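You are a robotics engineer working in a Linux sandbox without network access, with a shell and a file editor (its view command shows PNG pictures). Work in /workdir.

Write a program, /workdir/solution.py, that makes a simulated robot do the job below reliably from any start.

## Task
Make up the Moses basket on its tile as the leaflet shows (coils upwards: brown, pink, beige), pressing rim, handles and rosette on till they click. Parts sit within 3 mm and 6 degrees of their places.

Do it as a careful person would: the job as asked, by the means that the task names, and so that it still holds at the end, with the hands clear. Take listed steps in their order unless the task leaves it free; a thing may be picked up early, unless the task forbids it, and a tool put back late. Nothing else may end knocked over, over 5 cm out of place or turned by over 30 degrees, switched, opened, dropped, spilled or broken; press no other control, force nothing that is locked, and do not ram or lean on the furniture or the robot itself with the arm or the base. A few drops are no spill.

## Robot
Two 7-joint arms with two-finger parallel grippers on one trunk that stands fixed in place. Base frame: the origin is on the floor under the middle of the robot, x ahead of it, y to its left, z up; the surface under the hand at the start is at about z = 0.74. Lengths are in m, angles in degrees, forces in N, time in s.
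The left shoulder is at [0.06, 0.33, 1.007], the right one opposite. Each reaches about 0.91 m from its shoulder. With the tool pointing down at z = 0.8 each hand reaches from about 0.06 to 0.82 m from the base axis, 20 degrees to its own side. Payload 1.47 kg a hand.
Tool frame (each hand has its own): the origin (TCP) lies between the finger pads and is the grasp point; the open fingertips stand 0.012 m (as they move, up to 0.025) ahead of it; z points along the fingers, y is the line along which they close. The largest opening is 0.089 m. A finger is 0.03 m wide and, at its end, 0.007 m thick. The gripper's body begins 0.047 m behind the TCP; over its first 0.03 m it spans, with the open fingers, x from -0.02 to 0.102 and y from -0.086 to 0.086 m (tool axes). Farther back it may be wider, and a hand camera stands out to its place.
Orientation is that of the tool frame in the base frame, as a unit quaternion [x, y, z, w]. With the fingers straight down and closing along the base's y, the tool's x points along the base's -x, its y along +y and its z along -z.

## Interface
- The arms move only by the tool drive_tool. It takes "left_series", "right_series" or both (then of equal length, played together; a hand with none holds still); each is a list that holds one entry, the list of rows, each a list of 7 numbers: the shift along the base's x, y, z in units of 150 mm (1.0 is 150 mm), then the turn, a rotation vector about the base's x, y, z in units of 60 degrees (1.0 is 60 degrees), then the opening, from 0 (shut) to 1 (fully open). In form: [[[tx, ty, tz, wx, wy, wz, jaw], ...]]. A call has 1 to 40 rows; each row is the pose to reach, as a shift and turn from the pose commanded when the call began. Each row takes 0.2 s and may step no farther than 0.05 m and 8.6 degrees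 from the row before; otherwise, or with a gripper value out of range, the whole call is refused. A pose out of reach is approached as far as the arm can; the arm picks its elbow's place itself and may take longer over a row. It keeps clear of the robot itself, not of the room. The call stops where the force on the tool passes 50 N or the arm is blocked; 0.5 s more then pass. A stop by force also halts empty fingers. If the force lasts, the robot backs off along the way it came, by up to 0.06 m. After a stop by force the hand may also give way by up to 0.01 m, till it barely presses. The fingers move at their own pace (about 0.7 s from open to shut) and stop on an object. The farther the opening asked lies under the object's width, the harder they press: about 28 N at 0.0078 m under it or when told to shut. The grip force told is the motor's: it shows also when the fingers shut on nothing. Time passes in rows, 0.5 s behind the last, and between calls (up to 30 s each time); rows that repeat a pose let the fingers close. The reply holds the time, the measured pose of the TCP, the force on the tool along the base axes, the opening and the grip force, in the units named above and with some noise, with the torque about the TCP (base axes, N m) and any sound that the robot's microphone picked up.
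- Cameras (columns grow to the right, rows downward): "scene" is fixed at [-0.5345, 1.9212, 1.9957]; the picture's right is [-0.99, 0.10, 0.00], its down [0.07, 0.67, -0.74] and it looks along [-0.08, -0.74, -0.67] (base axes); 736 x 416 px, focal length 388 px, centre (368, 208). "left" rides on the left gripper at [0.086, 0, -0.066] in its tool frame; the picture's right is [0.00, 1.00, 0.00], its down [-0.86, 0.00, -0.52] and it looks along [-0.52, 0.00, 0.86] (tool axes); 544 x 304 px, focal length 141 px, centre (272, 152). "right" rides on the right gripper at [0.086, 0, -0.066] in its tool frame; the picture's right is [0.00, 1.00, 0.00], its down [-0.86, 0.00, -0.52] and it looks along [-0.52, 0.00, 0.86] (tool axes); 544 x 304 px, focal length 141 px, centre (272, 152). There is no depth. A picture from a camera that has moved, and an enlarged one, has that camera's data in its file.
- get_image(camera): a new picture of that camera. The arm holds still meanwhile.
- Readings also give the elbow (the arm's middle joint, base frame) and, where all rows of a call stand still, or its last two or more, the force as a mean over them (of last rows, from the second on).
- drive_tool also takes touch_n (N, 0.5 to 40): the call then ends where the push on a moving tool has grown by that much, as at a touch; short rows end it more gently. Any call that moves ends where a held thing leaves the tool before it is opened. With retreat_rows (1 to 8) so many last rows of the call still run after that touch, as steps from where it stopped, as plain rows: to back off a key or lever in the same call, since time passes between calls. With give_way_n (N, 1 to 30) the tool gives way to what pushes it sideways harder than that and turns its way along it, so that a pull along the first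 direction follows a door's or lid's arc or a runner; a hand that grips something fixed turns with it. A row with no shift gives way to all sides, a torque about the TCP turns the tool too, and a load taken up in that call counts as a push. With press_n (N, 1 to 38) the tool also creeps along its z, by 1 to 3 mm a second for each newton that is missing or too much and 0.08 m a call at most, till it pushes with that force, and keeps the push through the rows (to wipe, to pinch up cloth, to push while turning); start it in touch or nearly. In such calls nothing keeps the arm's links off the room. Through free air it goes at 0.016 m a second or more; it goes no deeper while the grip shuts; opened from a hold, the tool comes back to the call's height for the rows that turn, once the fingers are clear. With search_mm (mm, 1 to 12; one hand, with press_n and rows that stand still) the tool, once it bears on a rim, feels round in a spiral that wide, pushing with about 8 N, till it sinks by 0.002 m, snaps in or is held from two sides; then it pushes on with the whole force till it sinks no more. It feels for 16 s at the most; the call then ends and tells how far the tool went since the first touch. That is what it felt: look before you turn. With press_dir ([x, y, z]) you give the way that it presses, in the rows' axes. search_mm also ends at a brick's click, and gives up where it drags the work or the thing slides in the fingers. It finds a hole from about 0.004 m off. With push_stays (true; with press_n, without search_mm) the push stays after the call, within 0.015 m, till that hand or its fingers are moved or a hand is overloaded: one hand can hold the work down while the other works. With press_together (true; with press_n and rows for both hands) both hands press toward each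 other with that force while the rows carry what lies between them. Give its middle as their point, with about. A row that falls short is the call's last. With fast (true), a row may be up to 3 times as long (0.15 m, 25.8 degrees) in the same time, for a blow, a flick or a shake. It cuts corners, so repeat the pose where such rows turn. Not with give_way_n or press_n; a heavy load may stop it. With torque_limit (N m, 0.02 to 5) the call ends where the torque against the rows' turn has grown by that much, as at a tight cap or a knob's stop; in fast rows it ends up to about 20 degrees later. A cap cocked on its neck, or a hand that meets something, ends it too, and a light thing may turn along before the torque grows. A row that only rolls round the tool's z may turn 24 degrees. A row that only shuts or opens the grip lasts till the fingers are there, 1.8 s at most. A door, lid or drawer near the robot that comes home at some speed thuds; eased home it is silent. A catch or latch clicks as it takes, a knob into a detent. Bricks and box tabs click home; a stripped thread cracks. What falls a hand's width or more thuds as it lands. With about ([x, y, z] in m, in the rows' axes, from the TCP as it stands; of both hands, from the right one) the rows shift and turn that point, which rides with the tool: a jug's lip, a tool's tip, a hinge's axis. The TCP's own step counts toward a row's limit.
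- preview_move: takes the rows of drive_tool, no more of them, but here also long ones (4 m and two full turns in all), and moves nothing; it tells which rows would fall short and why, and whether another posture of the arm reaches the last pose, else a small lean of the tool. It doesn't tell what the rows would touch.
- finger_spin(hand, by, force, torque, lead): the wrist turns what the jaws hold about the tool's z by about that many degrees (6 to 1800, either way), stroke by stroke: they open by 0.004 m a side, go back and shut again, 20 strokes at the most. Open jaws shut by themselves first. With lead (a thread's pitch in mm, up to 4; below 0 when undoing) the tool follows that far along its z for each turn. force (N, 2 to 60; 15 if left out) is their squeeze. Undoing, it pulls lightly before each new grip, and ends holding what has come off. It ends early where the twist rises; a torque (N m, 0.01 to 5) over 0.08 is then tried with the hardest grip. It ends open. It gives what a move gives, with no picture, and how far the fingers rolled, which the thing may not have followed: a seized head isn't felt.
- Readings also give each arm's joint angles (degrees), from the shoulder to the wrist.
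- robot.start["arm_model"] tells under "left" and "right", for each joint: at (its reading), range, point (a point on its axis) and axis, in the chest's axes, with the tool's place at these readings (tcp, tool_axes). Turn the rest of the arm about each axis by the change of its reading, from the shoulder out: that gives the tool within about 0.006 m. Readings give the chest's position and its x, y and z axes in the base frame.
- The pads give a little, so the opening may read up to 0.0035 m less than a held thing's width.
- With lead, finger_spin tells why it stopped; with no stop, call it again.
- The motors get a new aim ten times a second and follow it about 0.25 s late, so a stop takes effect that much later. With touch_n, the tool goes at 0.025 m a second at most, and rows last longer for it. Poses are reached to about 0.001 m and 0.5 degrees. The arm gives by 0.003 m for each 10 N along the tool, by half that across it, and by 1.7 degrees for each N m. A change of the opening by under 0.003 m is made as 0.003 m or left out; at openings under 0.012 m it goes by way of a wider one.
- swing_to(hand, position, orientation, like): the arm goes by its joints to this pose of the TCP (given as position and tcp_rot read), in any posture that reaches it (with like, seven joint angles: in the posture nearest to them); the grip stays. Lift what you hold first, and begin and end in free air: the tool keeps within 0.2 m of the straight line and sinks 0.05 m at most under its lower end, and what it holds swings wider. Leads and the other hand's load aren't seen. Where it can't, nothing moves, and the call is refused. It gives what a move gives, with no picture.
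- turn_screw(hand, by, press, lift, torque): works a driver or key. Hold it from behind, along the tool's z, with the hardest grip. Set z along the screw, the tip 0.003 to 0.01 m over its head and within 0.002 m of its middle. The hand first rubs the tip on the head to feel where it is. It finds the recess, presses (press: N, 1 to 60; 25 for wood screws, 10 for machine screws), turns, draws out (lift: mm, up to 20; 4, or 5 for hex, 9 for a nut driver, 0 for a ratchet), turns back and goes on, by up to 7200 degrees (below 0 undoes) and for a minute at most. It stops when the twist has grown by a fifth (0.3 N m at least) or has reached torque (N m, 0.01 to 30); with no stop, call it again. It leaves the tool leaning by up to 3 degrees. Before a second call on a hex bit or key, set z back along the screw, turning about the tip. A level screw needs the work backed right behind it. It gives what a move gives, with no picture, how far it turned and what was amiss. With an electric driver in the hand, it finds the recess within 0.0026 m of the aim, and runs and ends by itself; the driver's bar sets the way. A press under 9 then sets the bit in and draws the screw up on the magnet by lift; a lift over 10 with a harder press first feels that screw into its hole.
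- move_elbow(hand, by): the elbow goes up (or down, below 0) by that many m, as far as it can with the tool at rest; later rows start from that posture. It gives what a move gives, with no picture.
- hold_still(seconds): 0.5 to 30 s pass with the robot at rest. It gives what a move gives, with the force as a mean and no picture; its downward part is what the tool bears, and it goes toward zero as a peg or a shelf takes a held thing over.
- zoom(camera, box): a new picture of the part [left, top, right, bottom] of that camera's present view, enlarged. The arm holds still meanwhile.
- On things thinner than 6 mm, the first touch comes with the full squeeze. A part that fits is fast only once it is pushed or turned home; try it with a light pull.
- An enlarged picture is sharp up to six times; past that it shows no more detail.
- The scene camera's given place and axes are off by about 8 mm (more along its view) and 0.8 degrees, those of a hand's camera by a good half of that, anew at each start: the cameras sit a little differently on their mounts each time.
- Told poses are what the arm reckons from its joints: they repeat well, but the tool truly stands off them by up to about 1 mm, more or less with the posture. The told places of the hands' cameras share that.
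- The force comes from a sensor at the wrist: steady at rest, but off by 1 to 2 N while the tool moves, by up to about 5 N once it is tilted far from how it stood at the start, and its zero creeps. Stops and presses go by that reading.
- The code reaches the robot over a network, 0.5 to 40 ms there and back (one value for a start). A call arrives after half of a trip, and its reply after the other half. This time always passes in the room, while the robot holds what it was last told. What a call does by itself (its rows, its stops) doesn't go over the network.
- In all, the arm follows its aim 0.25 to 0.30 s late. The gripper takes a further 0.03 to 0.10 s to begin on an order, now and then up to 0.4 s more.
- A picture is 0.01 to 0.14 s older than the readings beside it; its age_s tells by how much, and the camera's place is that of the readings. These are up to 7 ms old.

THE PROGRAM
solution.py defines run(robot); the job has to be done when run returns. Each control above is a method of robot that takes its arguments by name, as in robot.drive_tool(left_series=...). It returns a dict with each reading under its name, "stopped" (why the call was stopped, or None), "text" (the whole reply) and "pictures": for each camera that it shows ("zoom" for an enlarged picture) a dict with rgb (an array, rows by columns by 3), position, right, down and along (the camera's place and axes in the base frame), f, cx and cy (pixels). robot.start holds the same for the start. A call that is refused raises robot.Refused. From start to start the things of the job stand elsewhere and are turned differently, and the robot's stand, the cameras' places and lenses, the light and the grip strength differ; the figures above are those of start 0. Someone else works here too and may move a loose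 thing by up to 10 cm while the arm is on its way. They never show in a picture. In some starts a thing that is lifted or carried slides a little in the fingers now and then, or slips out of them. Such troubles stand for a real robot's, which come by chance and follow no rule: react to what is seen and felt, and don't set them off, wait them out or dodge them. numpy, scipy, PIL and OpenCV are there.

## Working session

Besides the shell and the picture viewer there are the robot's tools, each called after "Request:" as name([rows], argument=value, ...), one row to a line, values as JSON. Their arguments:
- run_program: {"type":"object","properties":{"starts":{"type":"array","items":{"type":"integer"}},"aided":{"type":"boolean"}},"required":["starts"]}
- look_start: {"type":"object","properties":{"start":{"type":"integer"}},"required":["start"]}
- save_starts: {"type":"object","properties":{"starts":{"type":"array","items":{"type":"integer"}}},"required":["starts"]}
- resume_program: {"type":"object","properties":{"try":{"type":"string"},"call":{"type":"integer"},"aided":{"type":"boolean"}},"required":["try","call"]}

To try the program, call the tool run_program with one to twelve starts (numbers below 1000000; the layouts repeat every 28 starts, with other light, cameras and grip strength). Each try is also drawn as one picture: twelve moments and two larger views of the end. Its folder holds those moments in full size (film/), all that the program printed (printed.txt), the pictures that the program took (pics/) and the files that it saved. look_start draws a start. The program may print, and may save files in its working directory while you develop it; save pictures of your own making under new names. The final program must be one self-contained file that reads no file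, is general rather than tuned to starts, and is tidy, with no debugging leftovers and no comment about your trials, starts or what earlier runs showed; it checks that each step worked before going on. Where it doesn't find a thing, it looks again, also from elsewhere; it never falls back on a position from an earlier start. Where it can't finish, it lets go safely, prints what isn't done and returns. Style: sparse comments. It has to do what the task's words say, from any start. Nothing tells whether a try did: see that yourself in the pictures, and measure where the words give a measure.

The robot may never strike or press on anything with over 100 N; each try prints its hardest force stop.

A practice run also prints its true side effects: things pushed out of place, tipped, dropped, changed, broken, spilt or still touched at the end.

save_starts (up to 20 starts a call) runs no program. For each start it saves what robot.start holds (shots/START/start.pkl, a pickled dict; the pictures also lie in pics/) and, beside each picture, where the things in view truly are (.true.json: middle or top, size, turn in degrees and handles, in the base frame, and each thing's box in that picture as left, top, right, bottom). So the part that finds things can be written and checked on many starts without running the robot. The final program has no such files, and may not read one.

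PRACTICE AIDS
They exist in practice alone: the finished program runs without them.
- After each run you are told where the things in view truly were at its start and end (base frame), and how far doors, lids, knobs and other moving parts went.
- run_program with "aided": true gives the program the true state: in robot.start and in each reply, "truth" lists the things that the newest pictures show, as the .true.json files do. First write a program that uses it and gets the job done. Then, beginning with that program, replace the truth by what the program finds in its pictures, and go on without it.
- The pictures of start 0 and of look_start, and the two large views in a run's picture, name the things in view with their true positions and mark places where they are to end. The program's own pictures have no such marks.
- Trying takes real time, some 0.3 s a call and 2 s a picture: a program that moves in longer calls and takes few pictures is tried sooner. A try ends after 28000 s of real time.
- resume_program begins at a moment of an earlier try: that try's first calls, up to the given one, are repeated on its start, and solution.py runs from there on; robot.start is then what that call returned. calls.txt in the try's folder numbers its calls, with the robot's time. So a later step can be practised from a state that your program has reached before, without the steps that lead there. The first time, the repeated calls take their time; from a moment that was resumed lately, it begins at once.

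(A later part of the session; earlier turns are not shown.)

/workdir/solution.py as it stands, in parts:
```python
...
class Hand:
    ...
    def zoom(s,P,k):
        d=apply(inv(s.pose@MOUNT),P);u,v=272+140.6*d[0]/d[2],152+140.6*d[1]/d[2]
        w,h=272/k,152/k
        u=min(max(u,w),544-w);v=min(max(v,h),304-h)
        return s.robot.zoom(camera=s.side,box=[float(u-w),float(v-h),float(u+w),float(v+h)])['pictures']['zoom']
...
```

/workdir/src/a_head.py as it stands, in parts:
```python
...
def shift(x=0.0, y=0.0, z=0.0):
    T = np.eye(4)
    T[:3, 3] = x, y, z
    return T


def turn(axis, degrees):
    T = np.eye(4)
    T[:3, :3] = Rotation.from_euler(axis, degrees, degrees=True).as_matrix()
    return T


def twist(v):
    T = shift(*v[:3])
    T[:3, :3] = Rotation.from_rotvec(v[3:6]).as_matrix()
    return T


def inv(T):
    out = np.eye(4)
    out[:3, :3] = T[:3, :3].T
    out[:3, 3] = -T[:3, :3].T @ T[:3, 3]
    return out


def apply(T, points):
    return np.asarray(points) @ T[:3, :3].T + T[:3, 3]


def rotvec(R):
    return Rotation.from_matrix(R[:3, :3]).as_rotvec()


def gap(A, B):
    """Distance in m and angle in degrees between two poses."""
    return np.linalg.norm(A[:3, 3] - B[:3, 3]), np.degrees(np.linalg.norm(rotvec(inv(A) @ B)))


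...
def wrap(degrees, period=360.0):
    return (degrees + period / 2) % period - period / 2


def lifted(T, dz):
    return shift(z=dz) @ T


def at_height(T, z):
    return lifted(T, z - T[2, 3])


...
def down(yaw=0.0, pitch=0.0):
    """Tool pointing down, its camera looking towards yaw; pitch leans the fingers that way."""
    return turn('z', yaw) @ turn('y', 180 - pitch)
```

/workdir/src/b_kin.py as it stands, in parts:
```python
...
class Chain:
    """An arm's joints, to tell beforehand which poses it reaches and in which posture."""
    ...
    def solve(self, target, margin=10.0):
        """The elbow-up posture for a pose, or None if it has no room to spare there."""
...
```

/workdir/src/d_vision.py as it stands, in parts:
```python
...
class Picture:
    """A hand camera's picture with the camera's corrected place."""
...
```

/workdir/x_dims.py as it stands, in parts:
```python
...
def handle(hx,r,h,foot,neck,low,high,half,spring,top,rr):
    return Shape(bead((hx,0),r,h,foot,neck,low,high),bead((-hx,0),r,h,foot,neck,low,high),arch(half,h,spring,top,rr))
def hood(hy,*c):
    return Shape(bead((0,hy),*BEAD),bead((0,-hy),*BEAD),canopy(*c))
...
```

View /workdir/pics/d_rim.png

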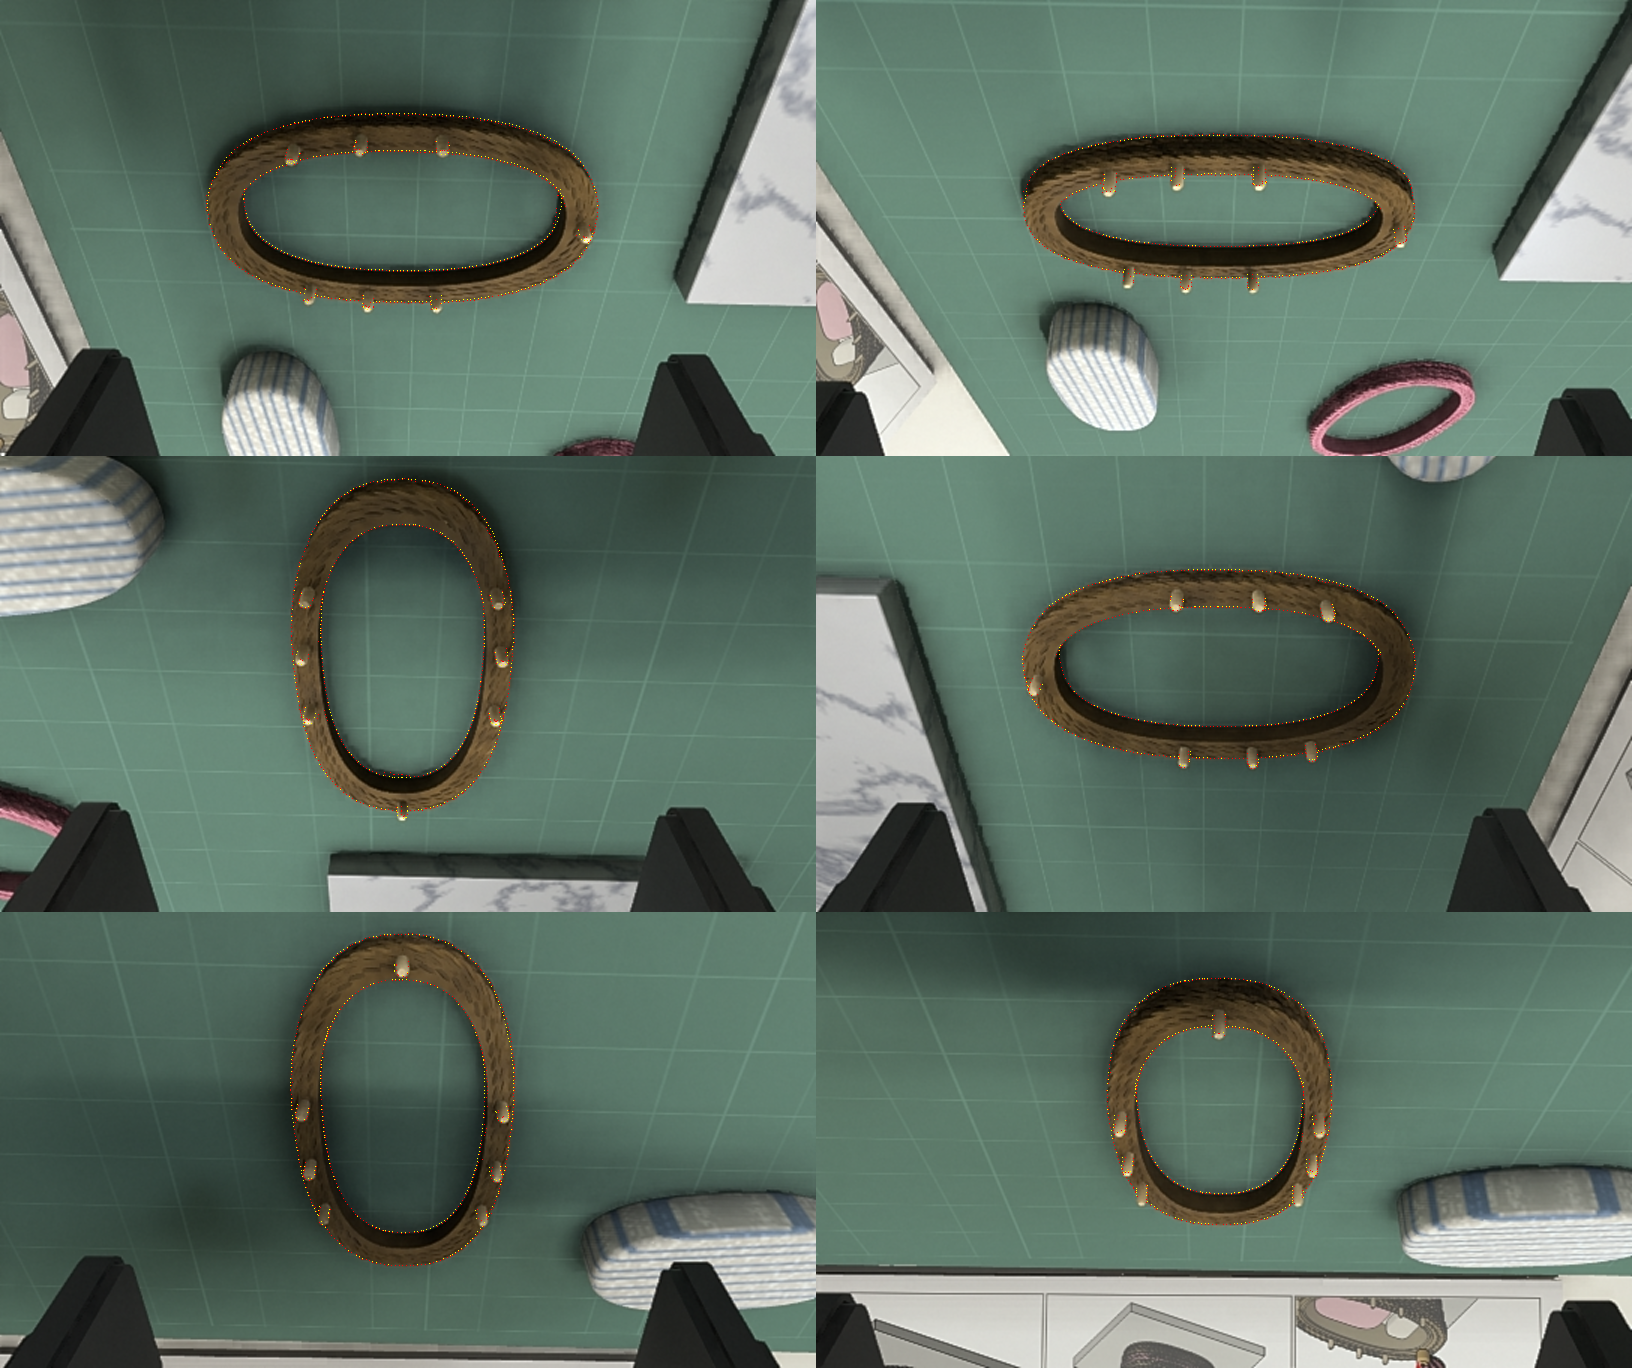

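View /workdir/pics/d_lining.png

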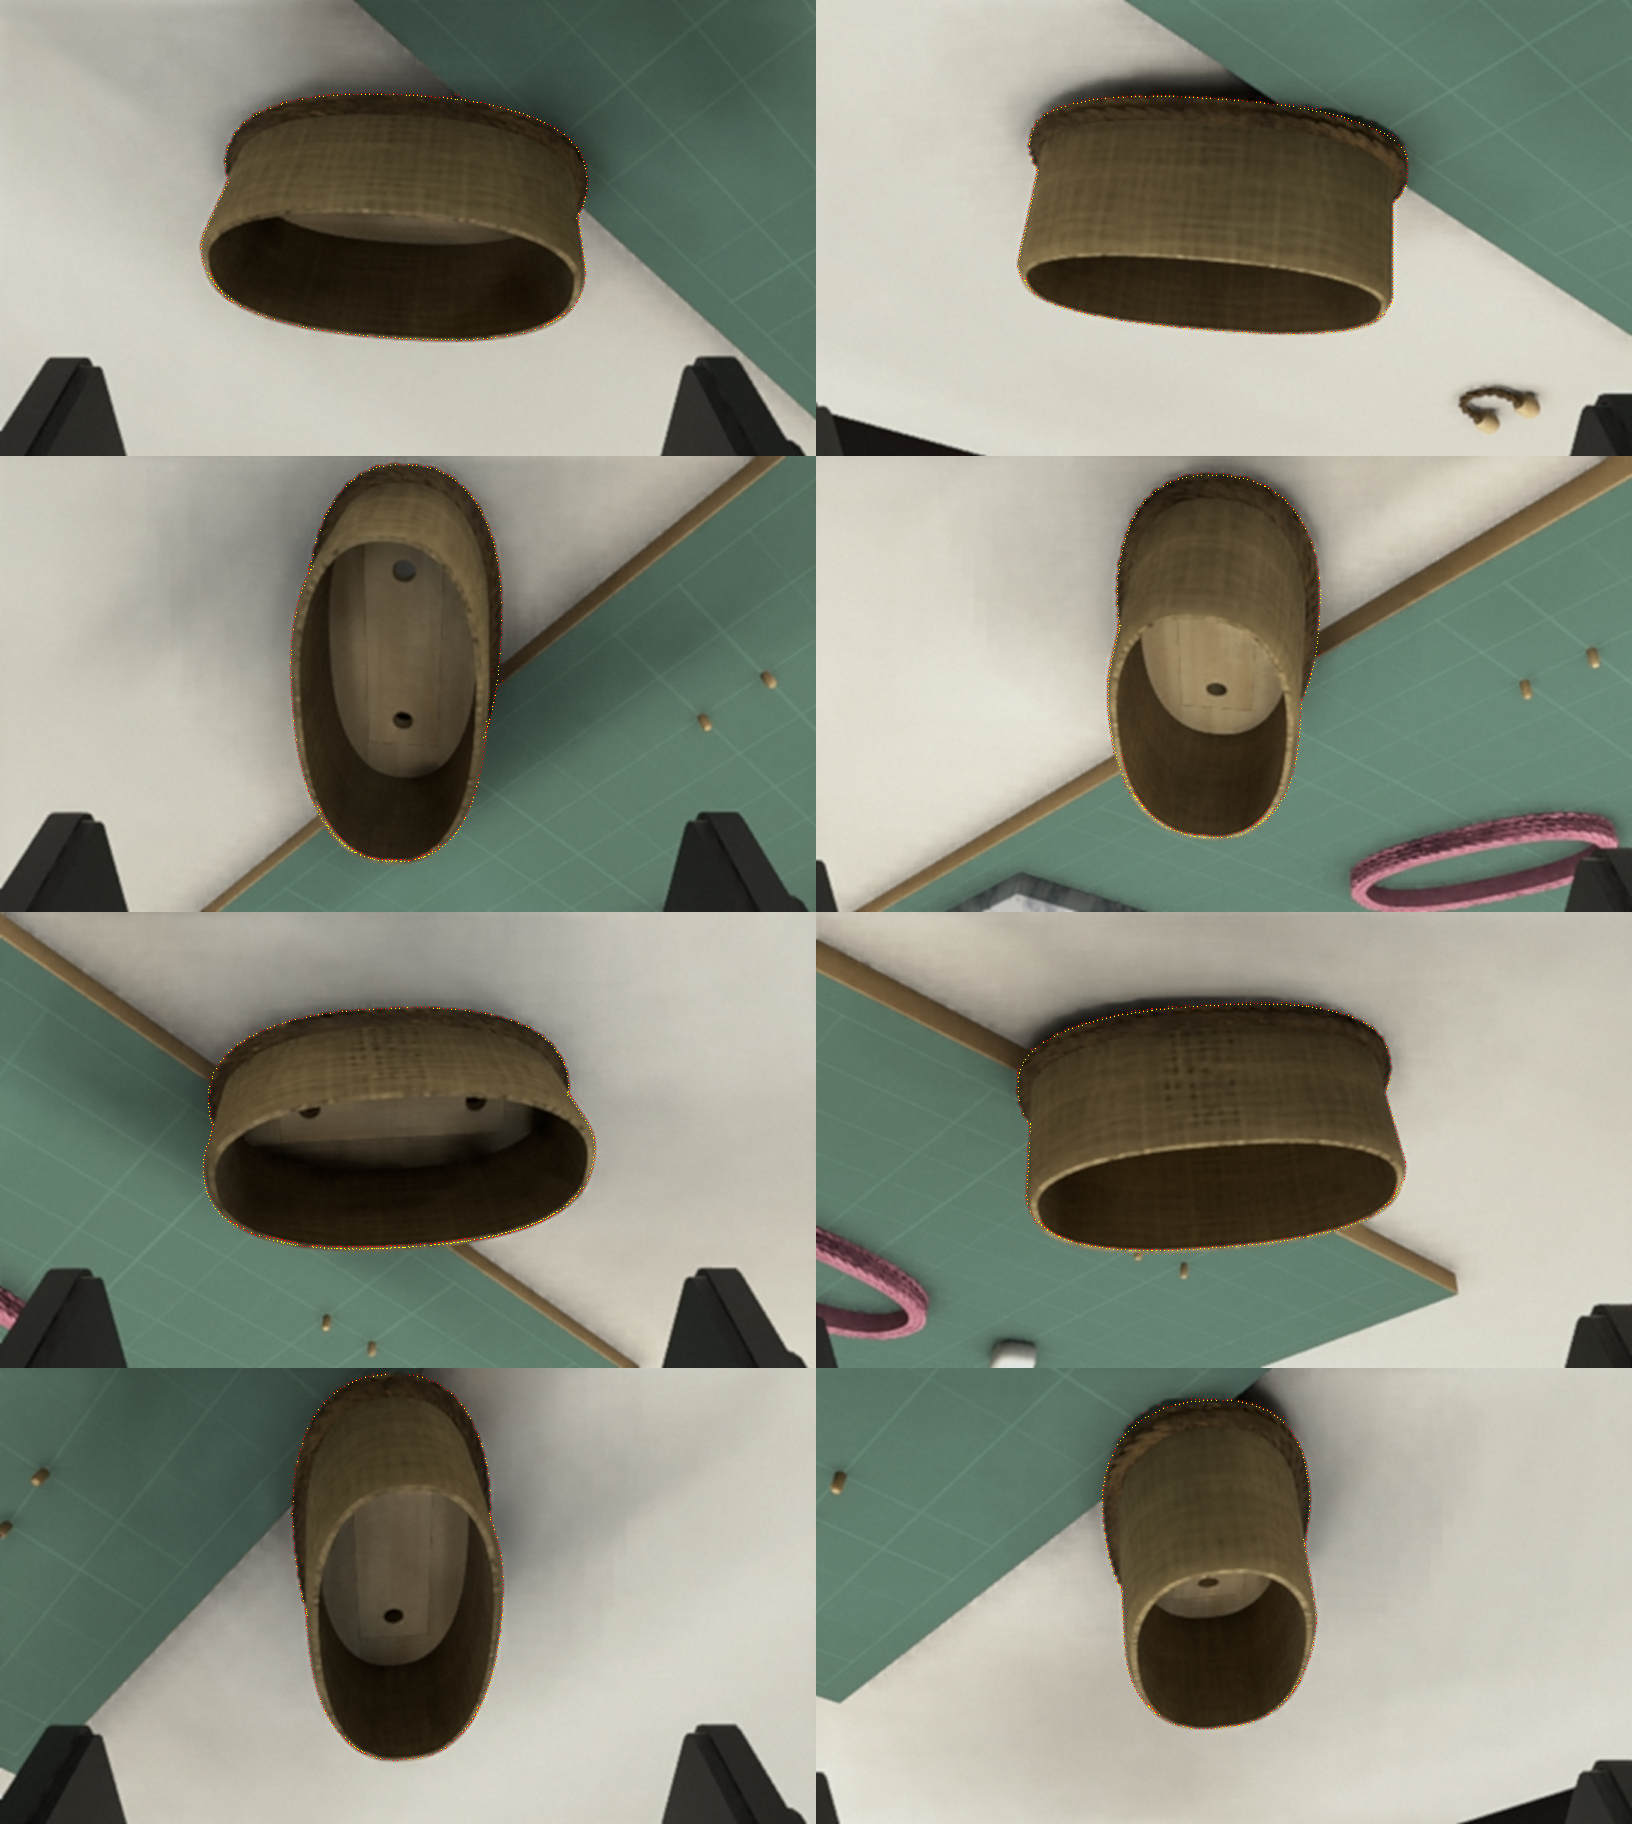

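```bash
cd /workdir
cat > src/b2_gripper.py <<'E'
MOUNT = shift(0.0863, 0.0, -0.0661) @ turn('y', -31.15) @ turn('z', 90)
WIDEST = 0.089


def fingertip(opening):
    """How far the fingertips stand ahead of the TCP; the linkage swings them forward as it shuts."""
    return np.sqrt(0.055 ** 2 - (opening / 2 - 0.0089) ** 2) - 0.03004


def gripper_boxes(shut, wide, margin=0.0, camera=False):
    """Boxes in the tool frame that hold the gripper at all openings from shut to wide."""
    tip = max(fingertip(shut), fingertip(wide))
    back = min(fingertip(shut), fingertip(wide))
    boxes = []
    for x, y, z0, z1 in ((0.015, 0.007, back - 0.040, tip), (0.010, 0.0125, back - 0.040, tip - 0.005),
                         (0.016, 0.024, back - 0.058, tip - 0.037)):
        boxes += [((-x, shut / 2, z0), (x, wide / 2 + y, z1)), ((-x, -wide / 2 - y, z0), (x, -shut / 2, z1))]
    span = 0.05 + 0.4 * wide
    boxes += [((-0.016, -span, -0.08), (0.016, span, tip - 0.056))]
    if camera:
        boxes += [((-0.02, -0.055, -0.077), (0.104, 0.055, -0.047)), ((-0.045, -0.055, -0.25), (0.104, 0.055, -0.07))]
    return [(np.array(low) - margin, np.array(high) + margin) for low, high in boxes]


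def box_corners(low, high):
    return np.array(np.meshgrid(*zip(low, high))).reshape(3, -1).T


E
cat > src/f_hand.py <<'E'
# ---------------------------------------------------------------- one arm

def between(A, B, step=0.045, spin=0.0):
    """Poses from A to B in steps that a row allows, turning by spin degrees about the vertical on the way."""
    rest = rotvec(turn('z', -spin) @ B @ inv(A))
    way = B[:3, 3] - A[:3, 3]
    count = max(1, int(np.ceil(max(np.linalg.norm(way) / step,
                                   (abs(spin) + np.degrees(np.linalg.norm(rest))) / 8.0))))
    poses = []
    for s in np.arange(1, count + 1) / count:
        T = turn('z', s * spin) @ twist(np.r_[0, 0, 0, s * rest]) @ A
        T[:3, 3] = A[:3, 3] + s * way
        poses.append(T)
    return poses


def camera_view(point, yaw, pitch, distance, aside=0.0):
    """Tool pose whose camera sees a point from this distance, aside degrees towards the fingers."""
    tool = down(yaw, pitch)
    ray = tool @ MOUNT @ turn('x', -aside)
    return shift(*(np.asarray(point) - ray[:3, 3] - distance * ray[:3, 2])) @ tool


class Hand:
    def __init__(self, robot, side):
        self.robot, self.side = robot, side
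        self.chain = Chain(robot.start['arm_model'][side], np.array(robot.start['chest position']))
        self.fix = np.eye(4)
        self.white = np.zeros(3)
        self.asked = WIDEST
        self.load = None
        self.read(robot.start)
        self.aim = self.pose

    def read(self, reply):
        self.pose = shift(*reply[self.side + '_position'])
        self.pose[:3, :3] = Rotation.from_quat(reply[self.side + '_tcp_rot']).as_matrix()
        self.opening = reply[self.side + '_opening']
        self.force = np.array(reply[self.side + '_contact_force'])
        self.joints = np.radians(reply[self.side + '_joint angles'])
        self.reply = reply

    def drive(self, poses, settle=2, **options):
        """Plays poses as rows; tells whether the hand got to the last one."""
        poses = list(poses) + list(poses[-1:]) * settle
        while poses:
            rows = []
            for T in poses[:40]:
                way, spin = T[:3, 3] - self.aim[:3, 3], np.degrees(rotvec(T @ inv(self.aim)))
                if np.linalg.norm(spin) > 165:
                    break
                rows.append([*(way / 0.15).tolist(), *(spin / 60).tolist(), float(self.asked / WIDEST)])
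            self.read(self.robot.drive_tool(**{self.side + '_series': [rows]}, **options))
            self.aim, poses = poses[len(rows) - 1], poses[len(rows):]
            distance, angle = gap(self.aim, self.pose)
            trace('drive', self, len(rows), options)
            if self.reply['stopped'] or 'out of reach' in self.reply['text'] or distance > 0.015 or angle > 5:
                self.aim = self.pose
                return False
        return True

    def line(self, target, step=0.045, **options):
        return self.drive(between(self.aim, target, step), **options)

    def spin_to(self, target):
        """The turn about the vertical that takes the wrist to a pose without meeting its end stop."""
        q = self.chain.solve(target, margin=3.0)
        if q is None:
            return None
        bearing = [np.arctan2(*(T[:3, 3] - self.chain.shoulder)[1::-1]) for T in (self.aim, target)]
        needed = np.degrees(bearing[1] - bearing[0] - self.chain.roll_sense * (q[6] - self.joints[6]))
        R = target @ inv(self.aim)
        return needed + wrap(np.degrees(np.arctan2(R[1, 0] - R[0, 1], R[0, 0] + R[1, 1])) - needed)

    def swing(self, target):
        """Goes by the joints into the elbow-up posture; for use in free air."""
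        q = self.chain.solve(target, margin=3.0)
        if q is None:
            return False
        try:
            self.read(self.robot.swing_to(
                hand=self.side, position=target[:3, 3].tolist(), like=np.degrees(q).tolist(),
                orientation=Rotation.from_matrix(target[:3, :3]).as_quat().tolist()))
        except self.robot.Refused:
            return False
        arrived = gap(target, self.pose)[0] < 0.003 and not self.reply['stopped']
        self.aim = target if arrived else self.pose
        trace('swing', self, 0, {})
        return arrived

    def jaws(self, opening):
        self.asked = float(np.clip(opening, 0.0, WIDEST))
        self.drive([self.aim], settle=1)

    def look(self, point, span):
        """An enlarged picture that shows about span m round a point."""
        local = apply(inv(self.pose @ MOUNT @ self.fix), point)
        whole = self.robot.start['pictures'][self.side]
        size = np.array(whole['rgb'].shape[1::-1])
        half = size / 2 / np.clip(size[1] * local[2] / (whole['f'] * span), 1.0, 6.0)
        middle = np.array([whole['cx'], whole['cy']]) + whole['f'] * local[:2] / max(local[2], 0.01)
        middle = np.clip(middle, half, size - half)
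        reply = self.robot.zoom(camera=self.side, box=np.r_[middle - half, middle + half].tolist())
        self.read(reply) if self.side + '_position' in reply else None
        return Picture(reply['pictures']['zoom'], self.fix, self.opening)


E
cat > x_trace.py <<'E'
import pickle
np.set_printoptions(precision=2,suppress=True,linewidth=200)
VERBOSE=True
def trace(what,h,n,opt):
    r=h.reply
    if VERBOSE: print('   ',what,h.side[0],r['clock'],n,'at',(h.pose[:3,3]*1000).round(1),'err',(h.pose[:3,3]-h.aim[:3,3])*1000,'%.2f'%gap(h.pose,h.aim)[1],'F',h.force,'op %.1f'%(h.opening*1000),opt or '',r['stopped'] or '',[l for l in r['text'].split('\n') if not l.startswith(('left_','right_','chest','clock')) and 'joints allow' not in l] or '')
E
cat src/a_head.py src/b_kin.py src/b2_gripper.py src/c_shapes.py src/d_vision.py src/f_hand.py x_trace.py > solution.py; cat >> solution.py <<'E'
def run(robot):
    R,L=Hand(robot,'right'),Hand(robot,'left')
    out={'survey':[],'right':[],'left':[]}
    def raw(h,P,span):
        p=h.look(P,span);p.rgb=p.rgb.astype('u1');return dict(p.__dict__,side=h.side)
    park={R:shift(0.3,-0.38,1.08)@down(180),L:shift(0.3,0.45,1.08)@down(180)}
    L.swing(park[L])
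    tile=[t for t in robot.start['truth'] if 'tile' in t['name']][0]['centre']
    for h,ys in ((R,(-0.44,-0.08)),(L,(0.28,))):
        xs=[0.42,0.69]
        for y in ys:
            for x in xs:
                P=np.array([x,y,0.75]);T=camera_view(P,180,-15,0.33,-16)
                if not h.swing(T):print('no swing',P)
                h.line(h.aim)
                out['survey'].append(raw(h,P,0.30))
            xs=xs[::-1]
        P=np.array([*tile[:2],0.759])
        for yaw,pitch,dist,off in [(90,0,.17,0),(90,-15,.28,-16),(180,0,.17,0),(180,-25,.16,-6),(270,0,.17,0),(270,-10,.15,-20)]:
            T=camera_view(P,yaw,pitch,dist,off);s=h.spin_to(T)
            if s is None:print('cannot',h.side,yaw,pitch);continue
            h.drive(between(h.aim,T,spin=s),settle=3)
            out[h.side].append(raw(h,P,0.17))
        h.asked=0.02
        T=shift(P[0]-.03,P[1],0.759+fingertip(0.02)+0.006)@down(180)
        if h.chain.solve(T) is not None:
            h.drive(between(h.aim,lifted(T,.06),spin=h.spin_to(T))+between(lifted(T,.06),T))
            h.line(lifted(T,-0.01),step=0.0005,touch_n=3,settle=0)
            h.read(robot.hold_still(seconds=.5))
            out['touch'+h.side]=(h.pose[2,3]-fingertip(h.opening),h.force[2]);print(out['touch'+h.side])
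            h.asked=WIDEST
            h.line(lifted(T,0.05));h.line(lifted(T,0.1));h.line(lifted(T,0.15))
        h.line(at_height(h.aim,1.0));h.swing(park[h])
    pickle.dump(out,open('f.pkl','wb'))
E
```

```text
(no output)
```

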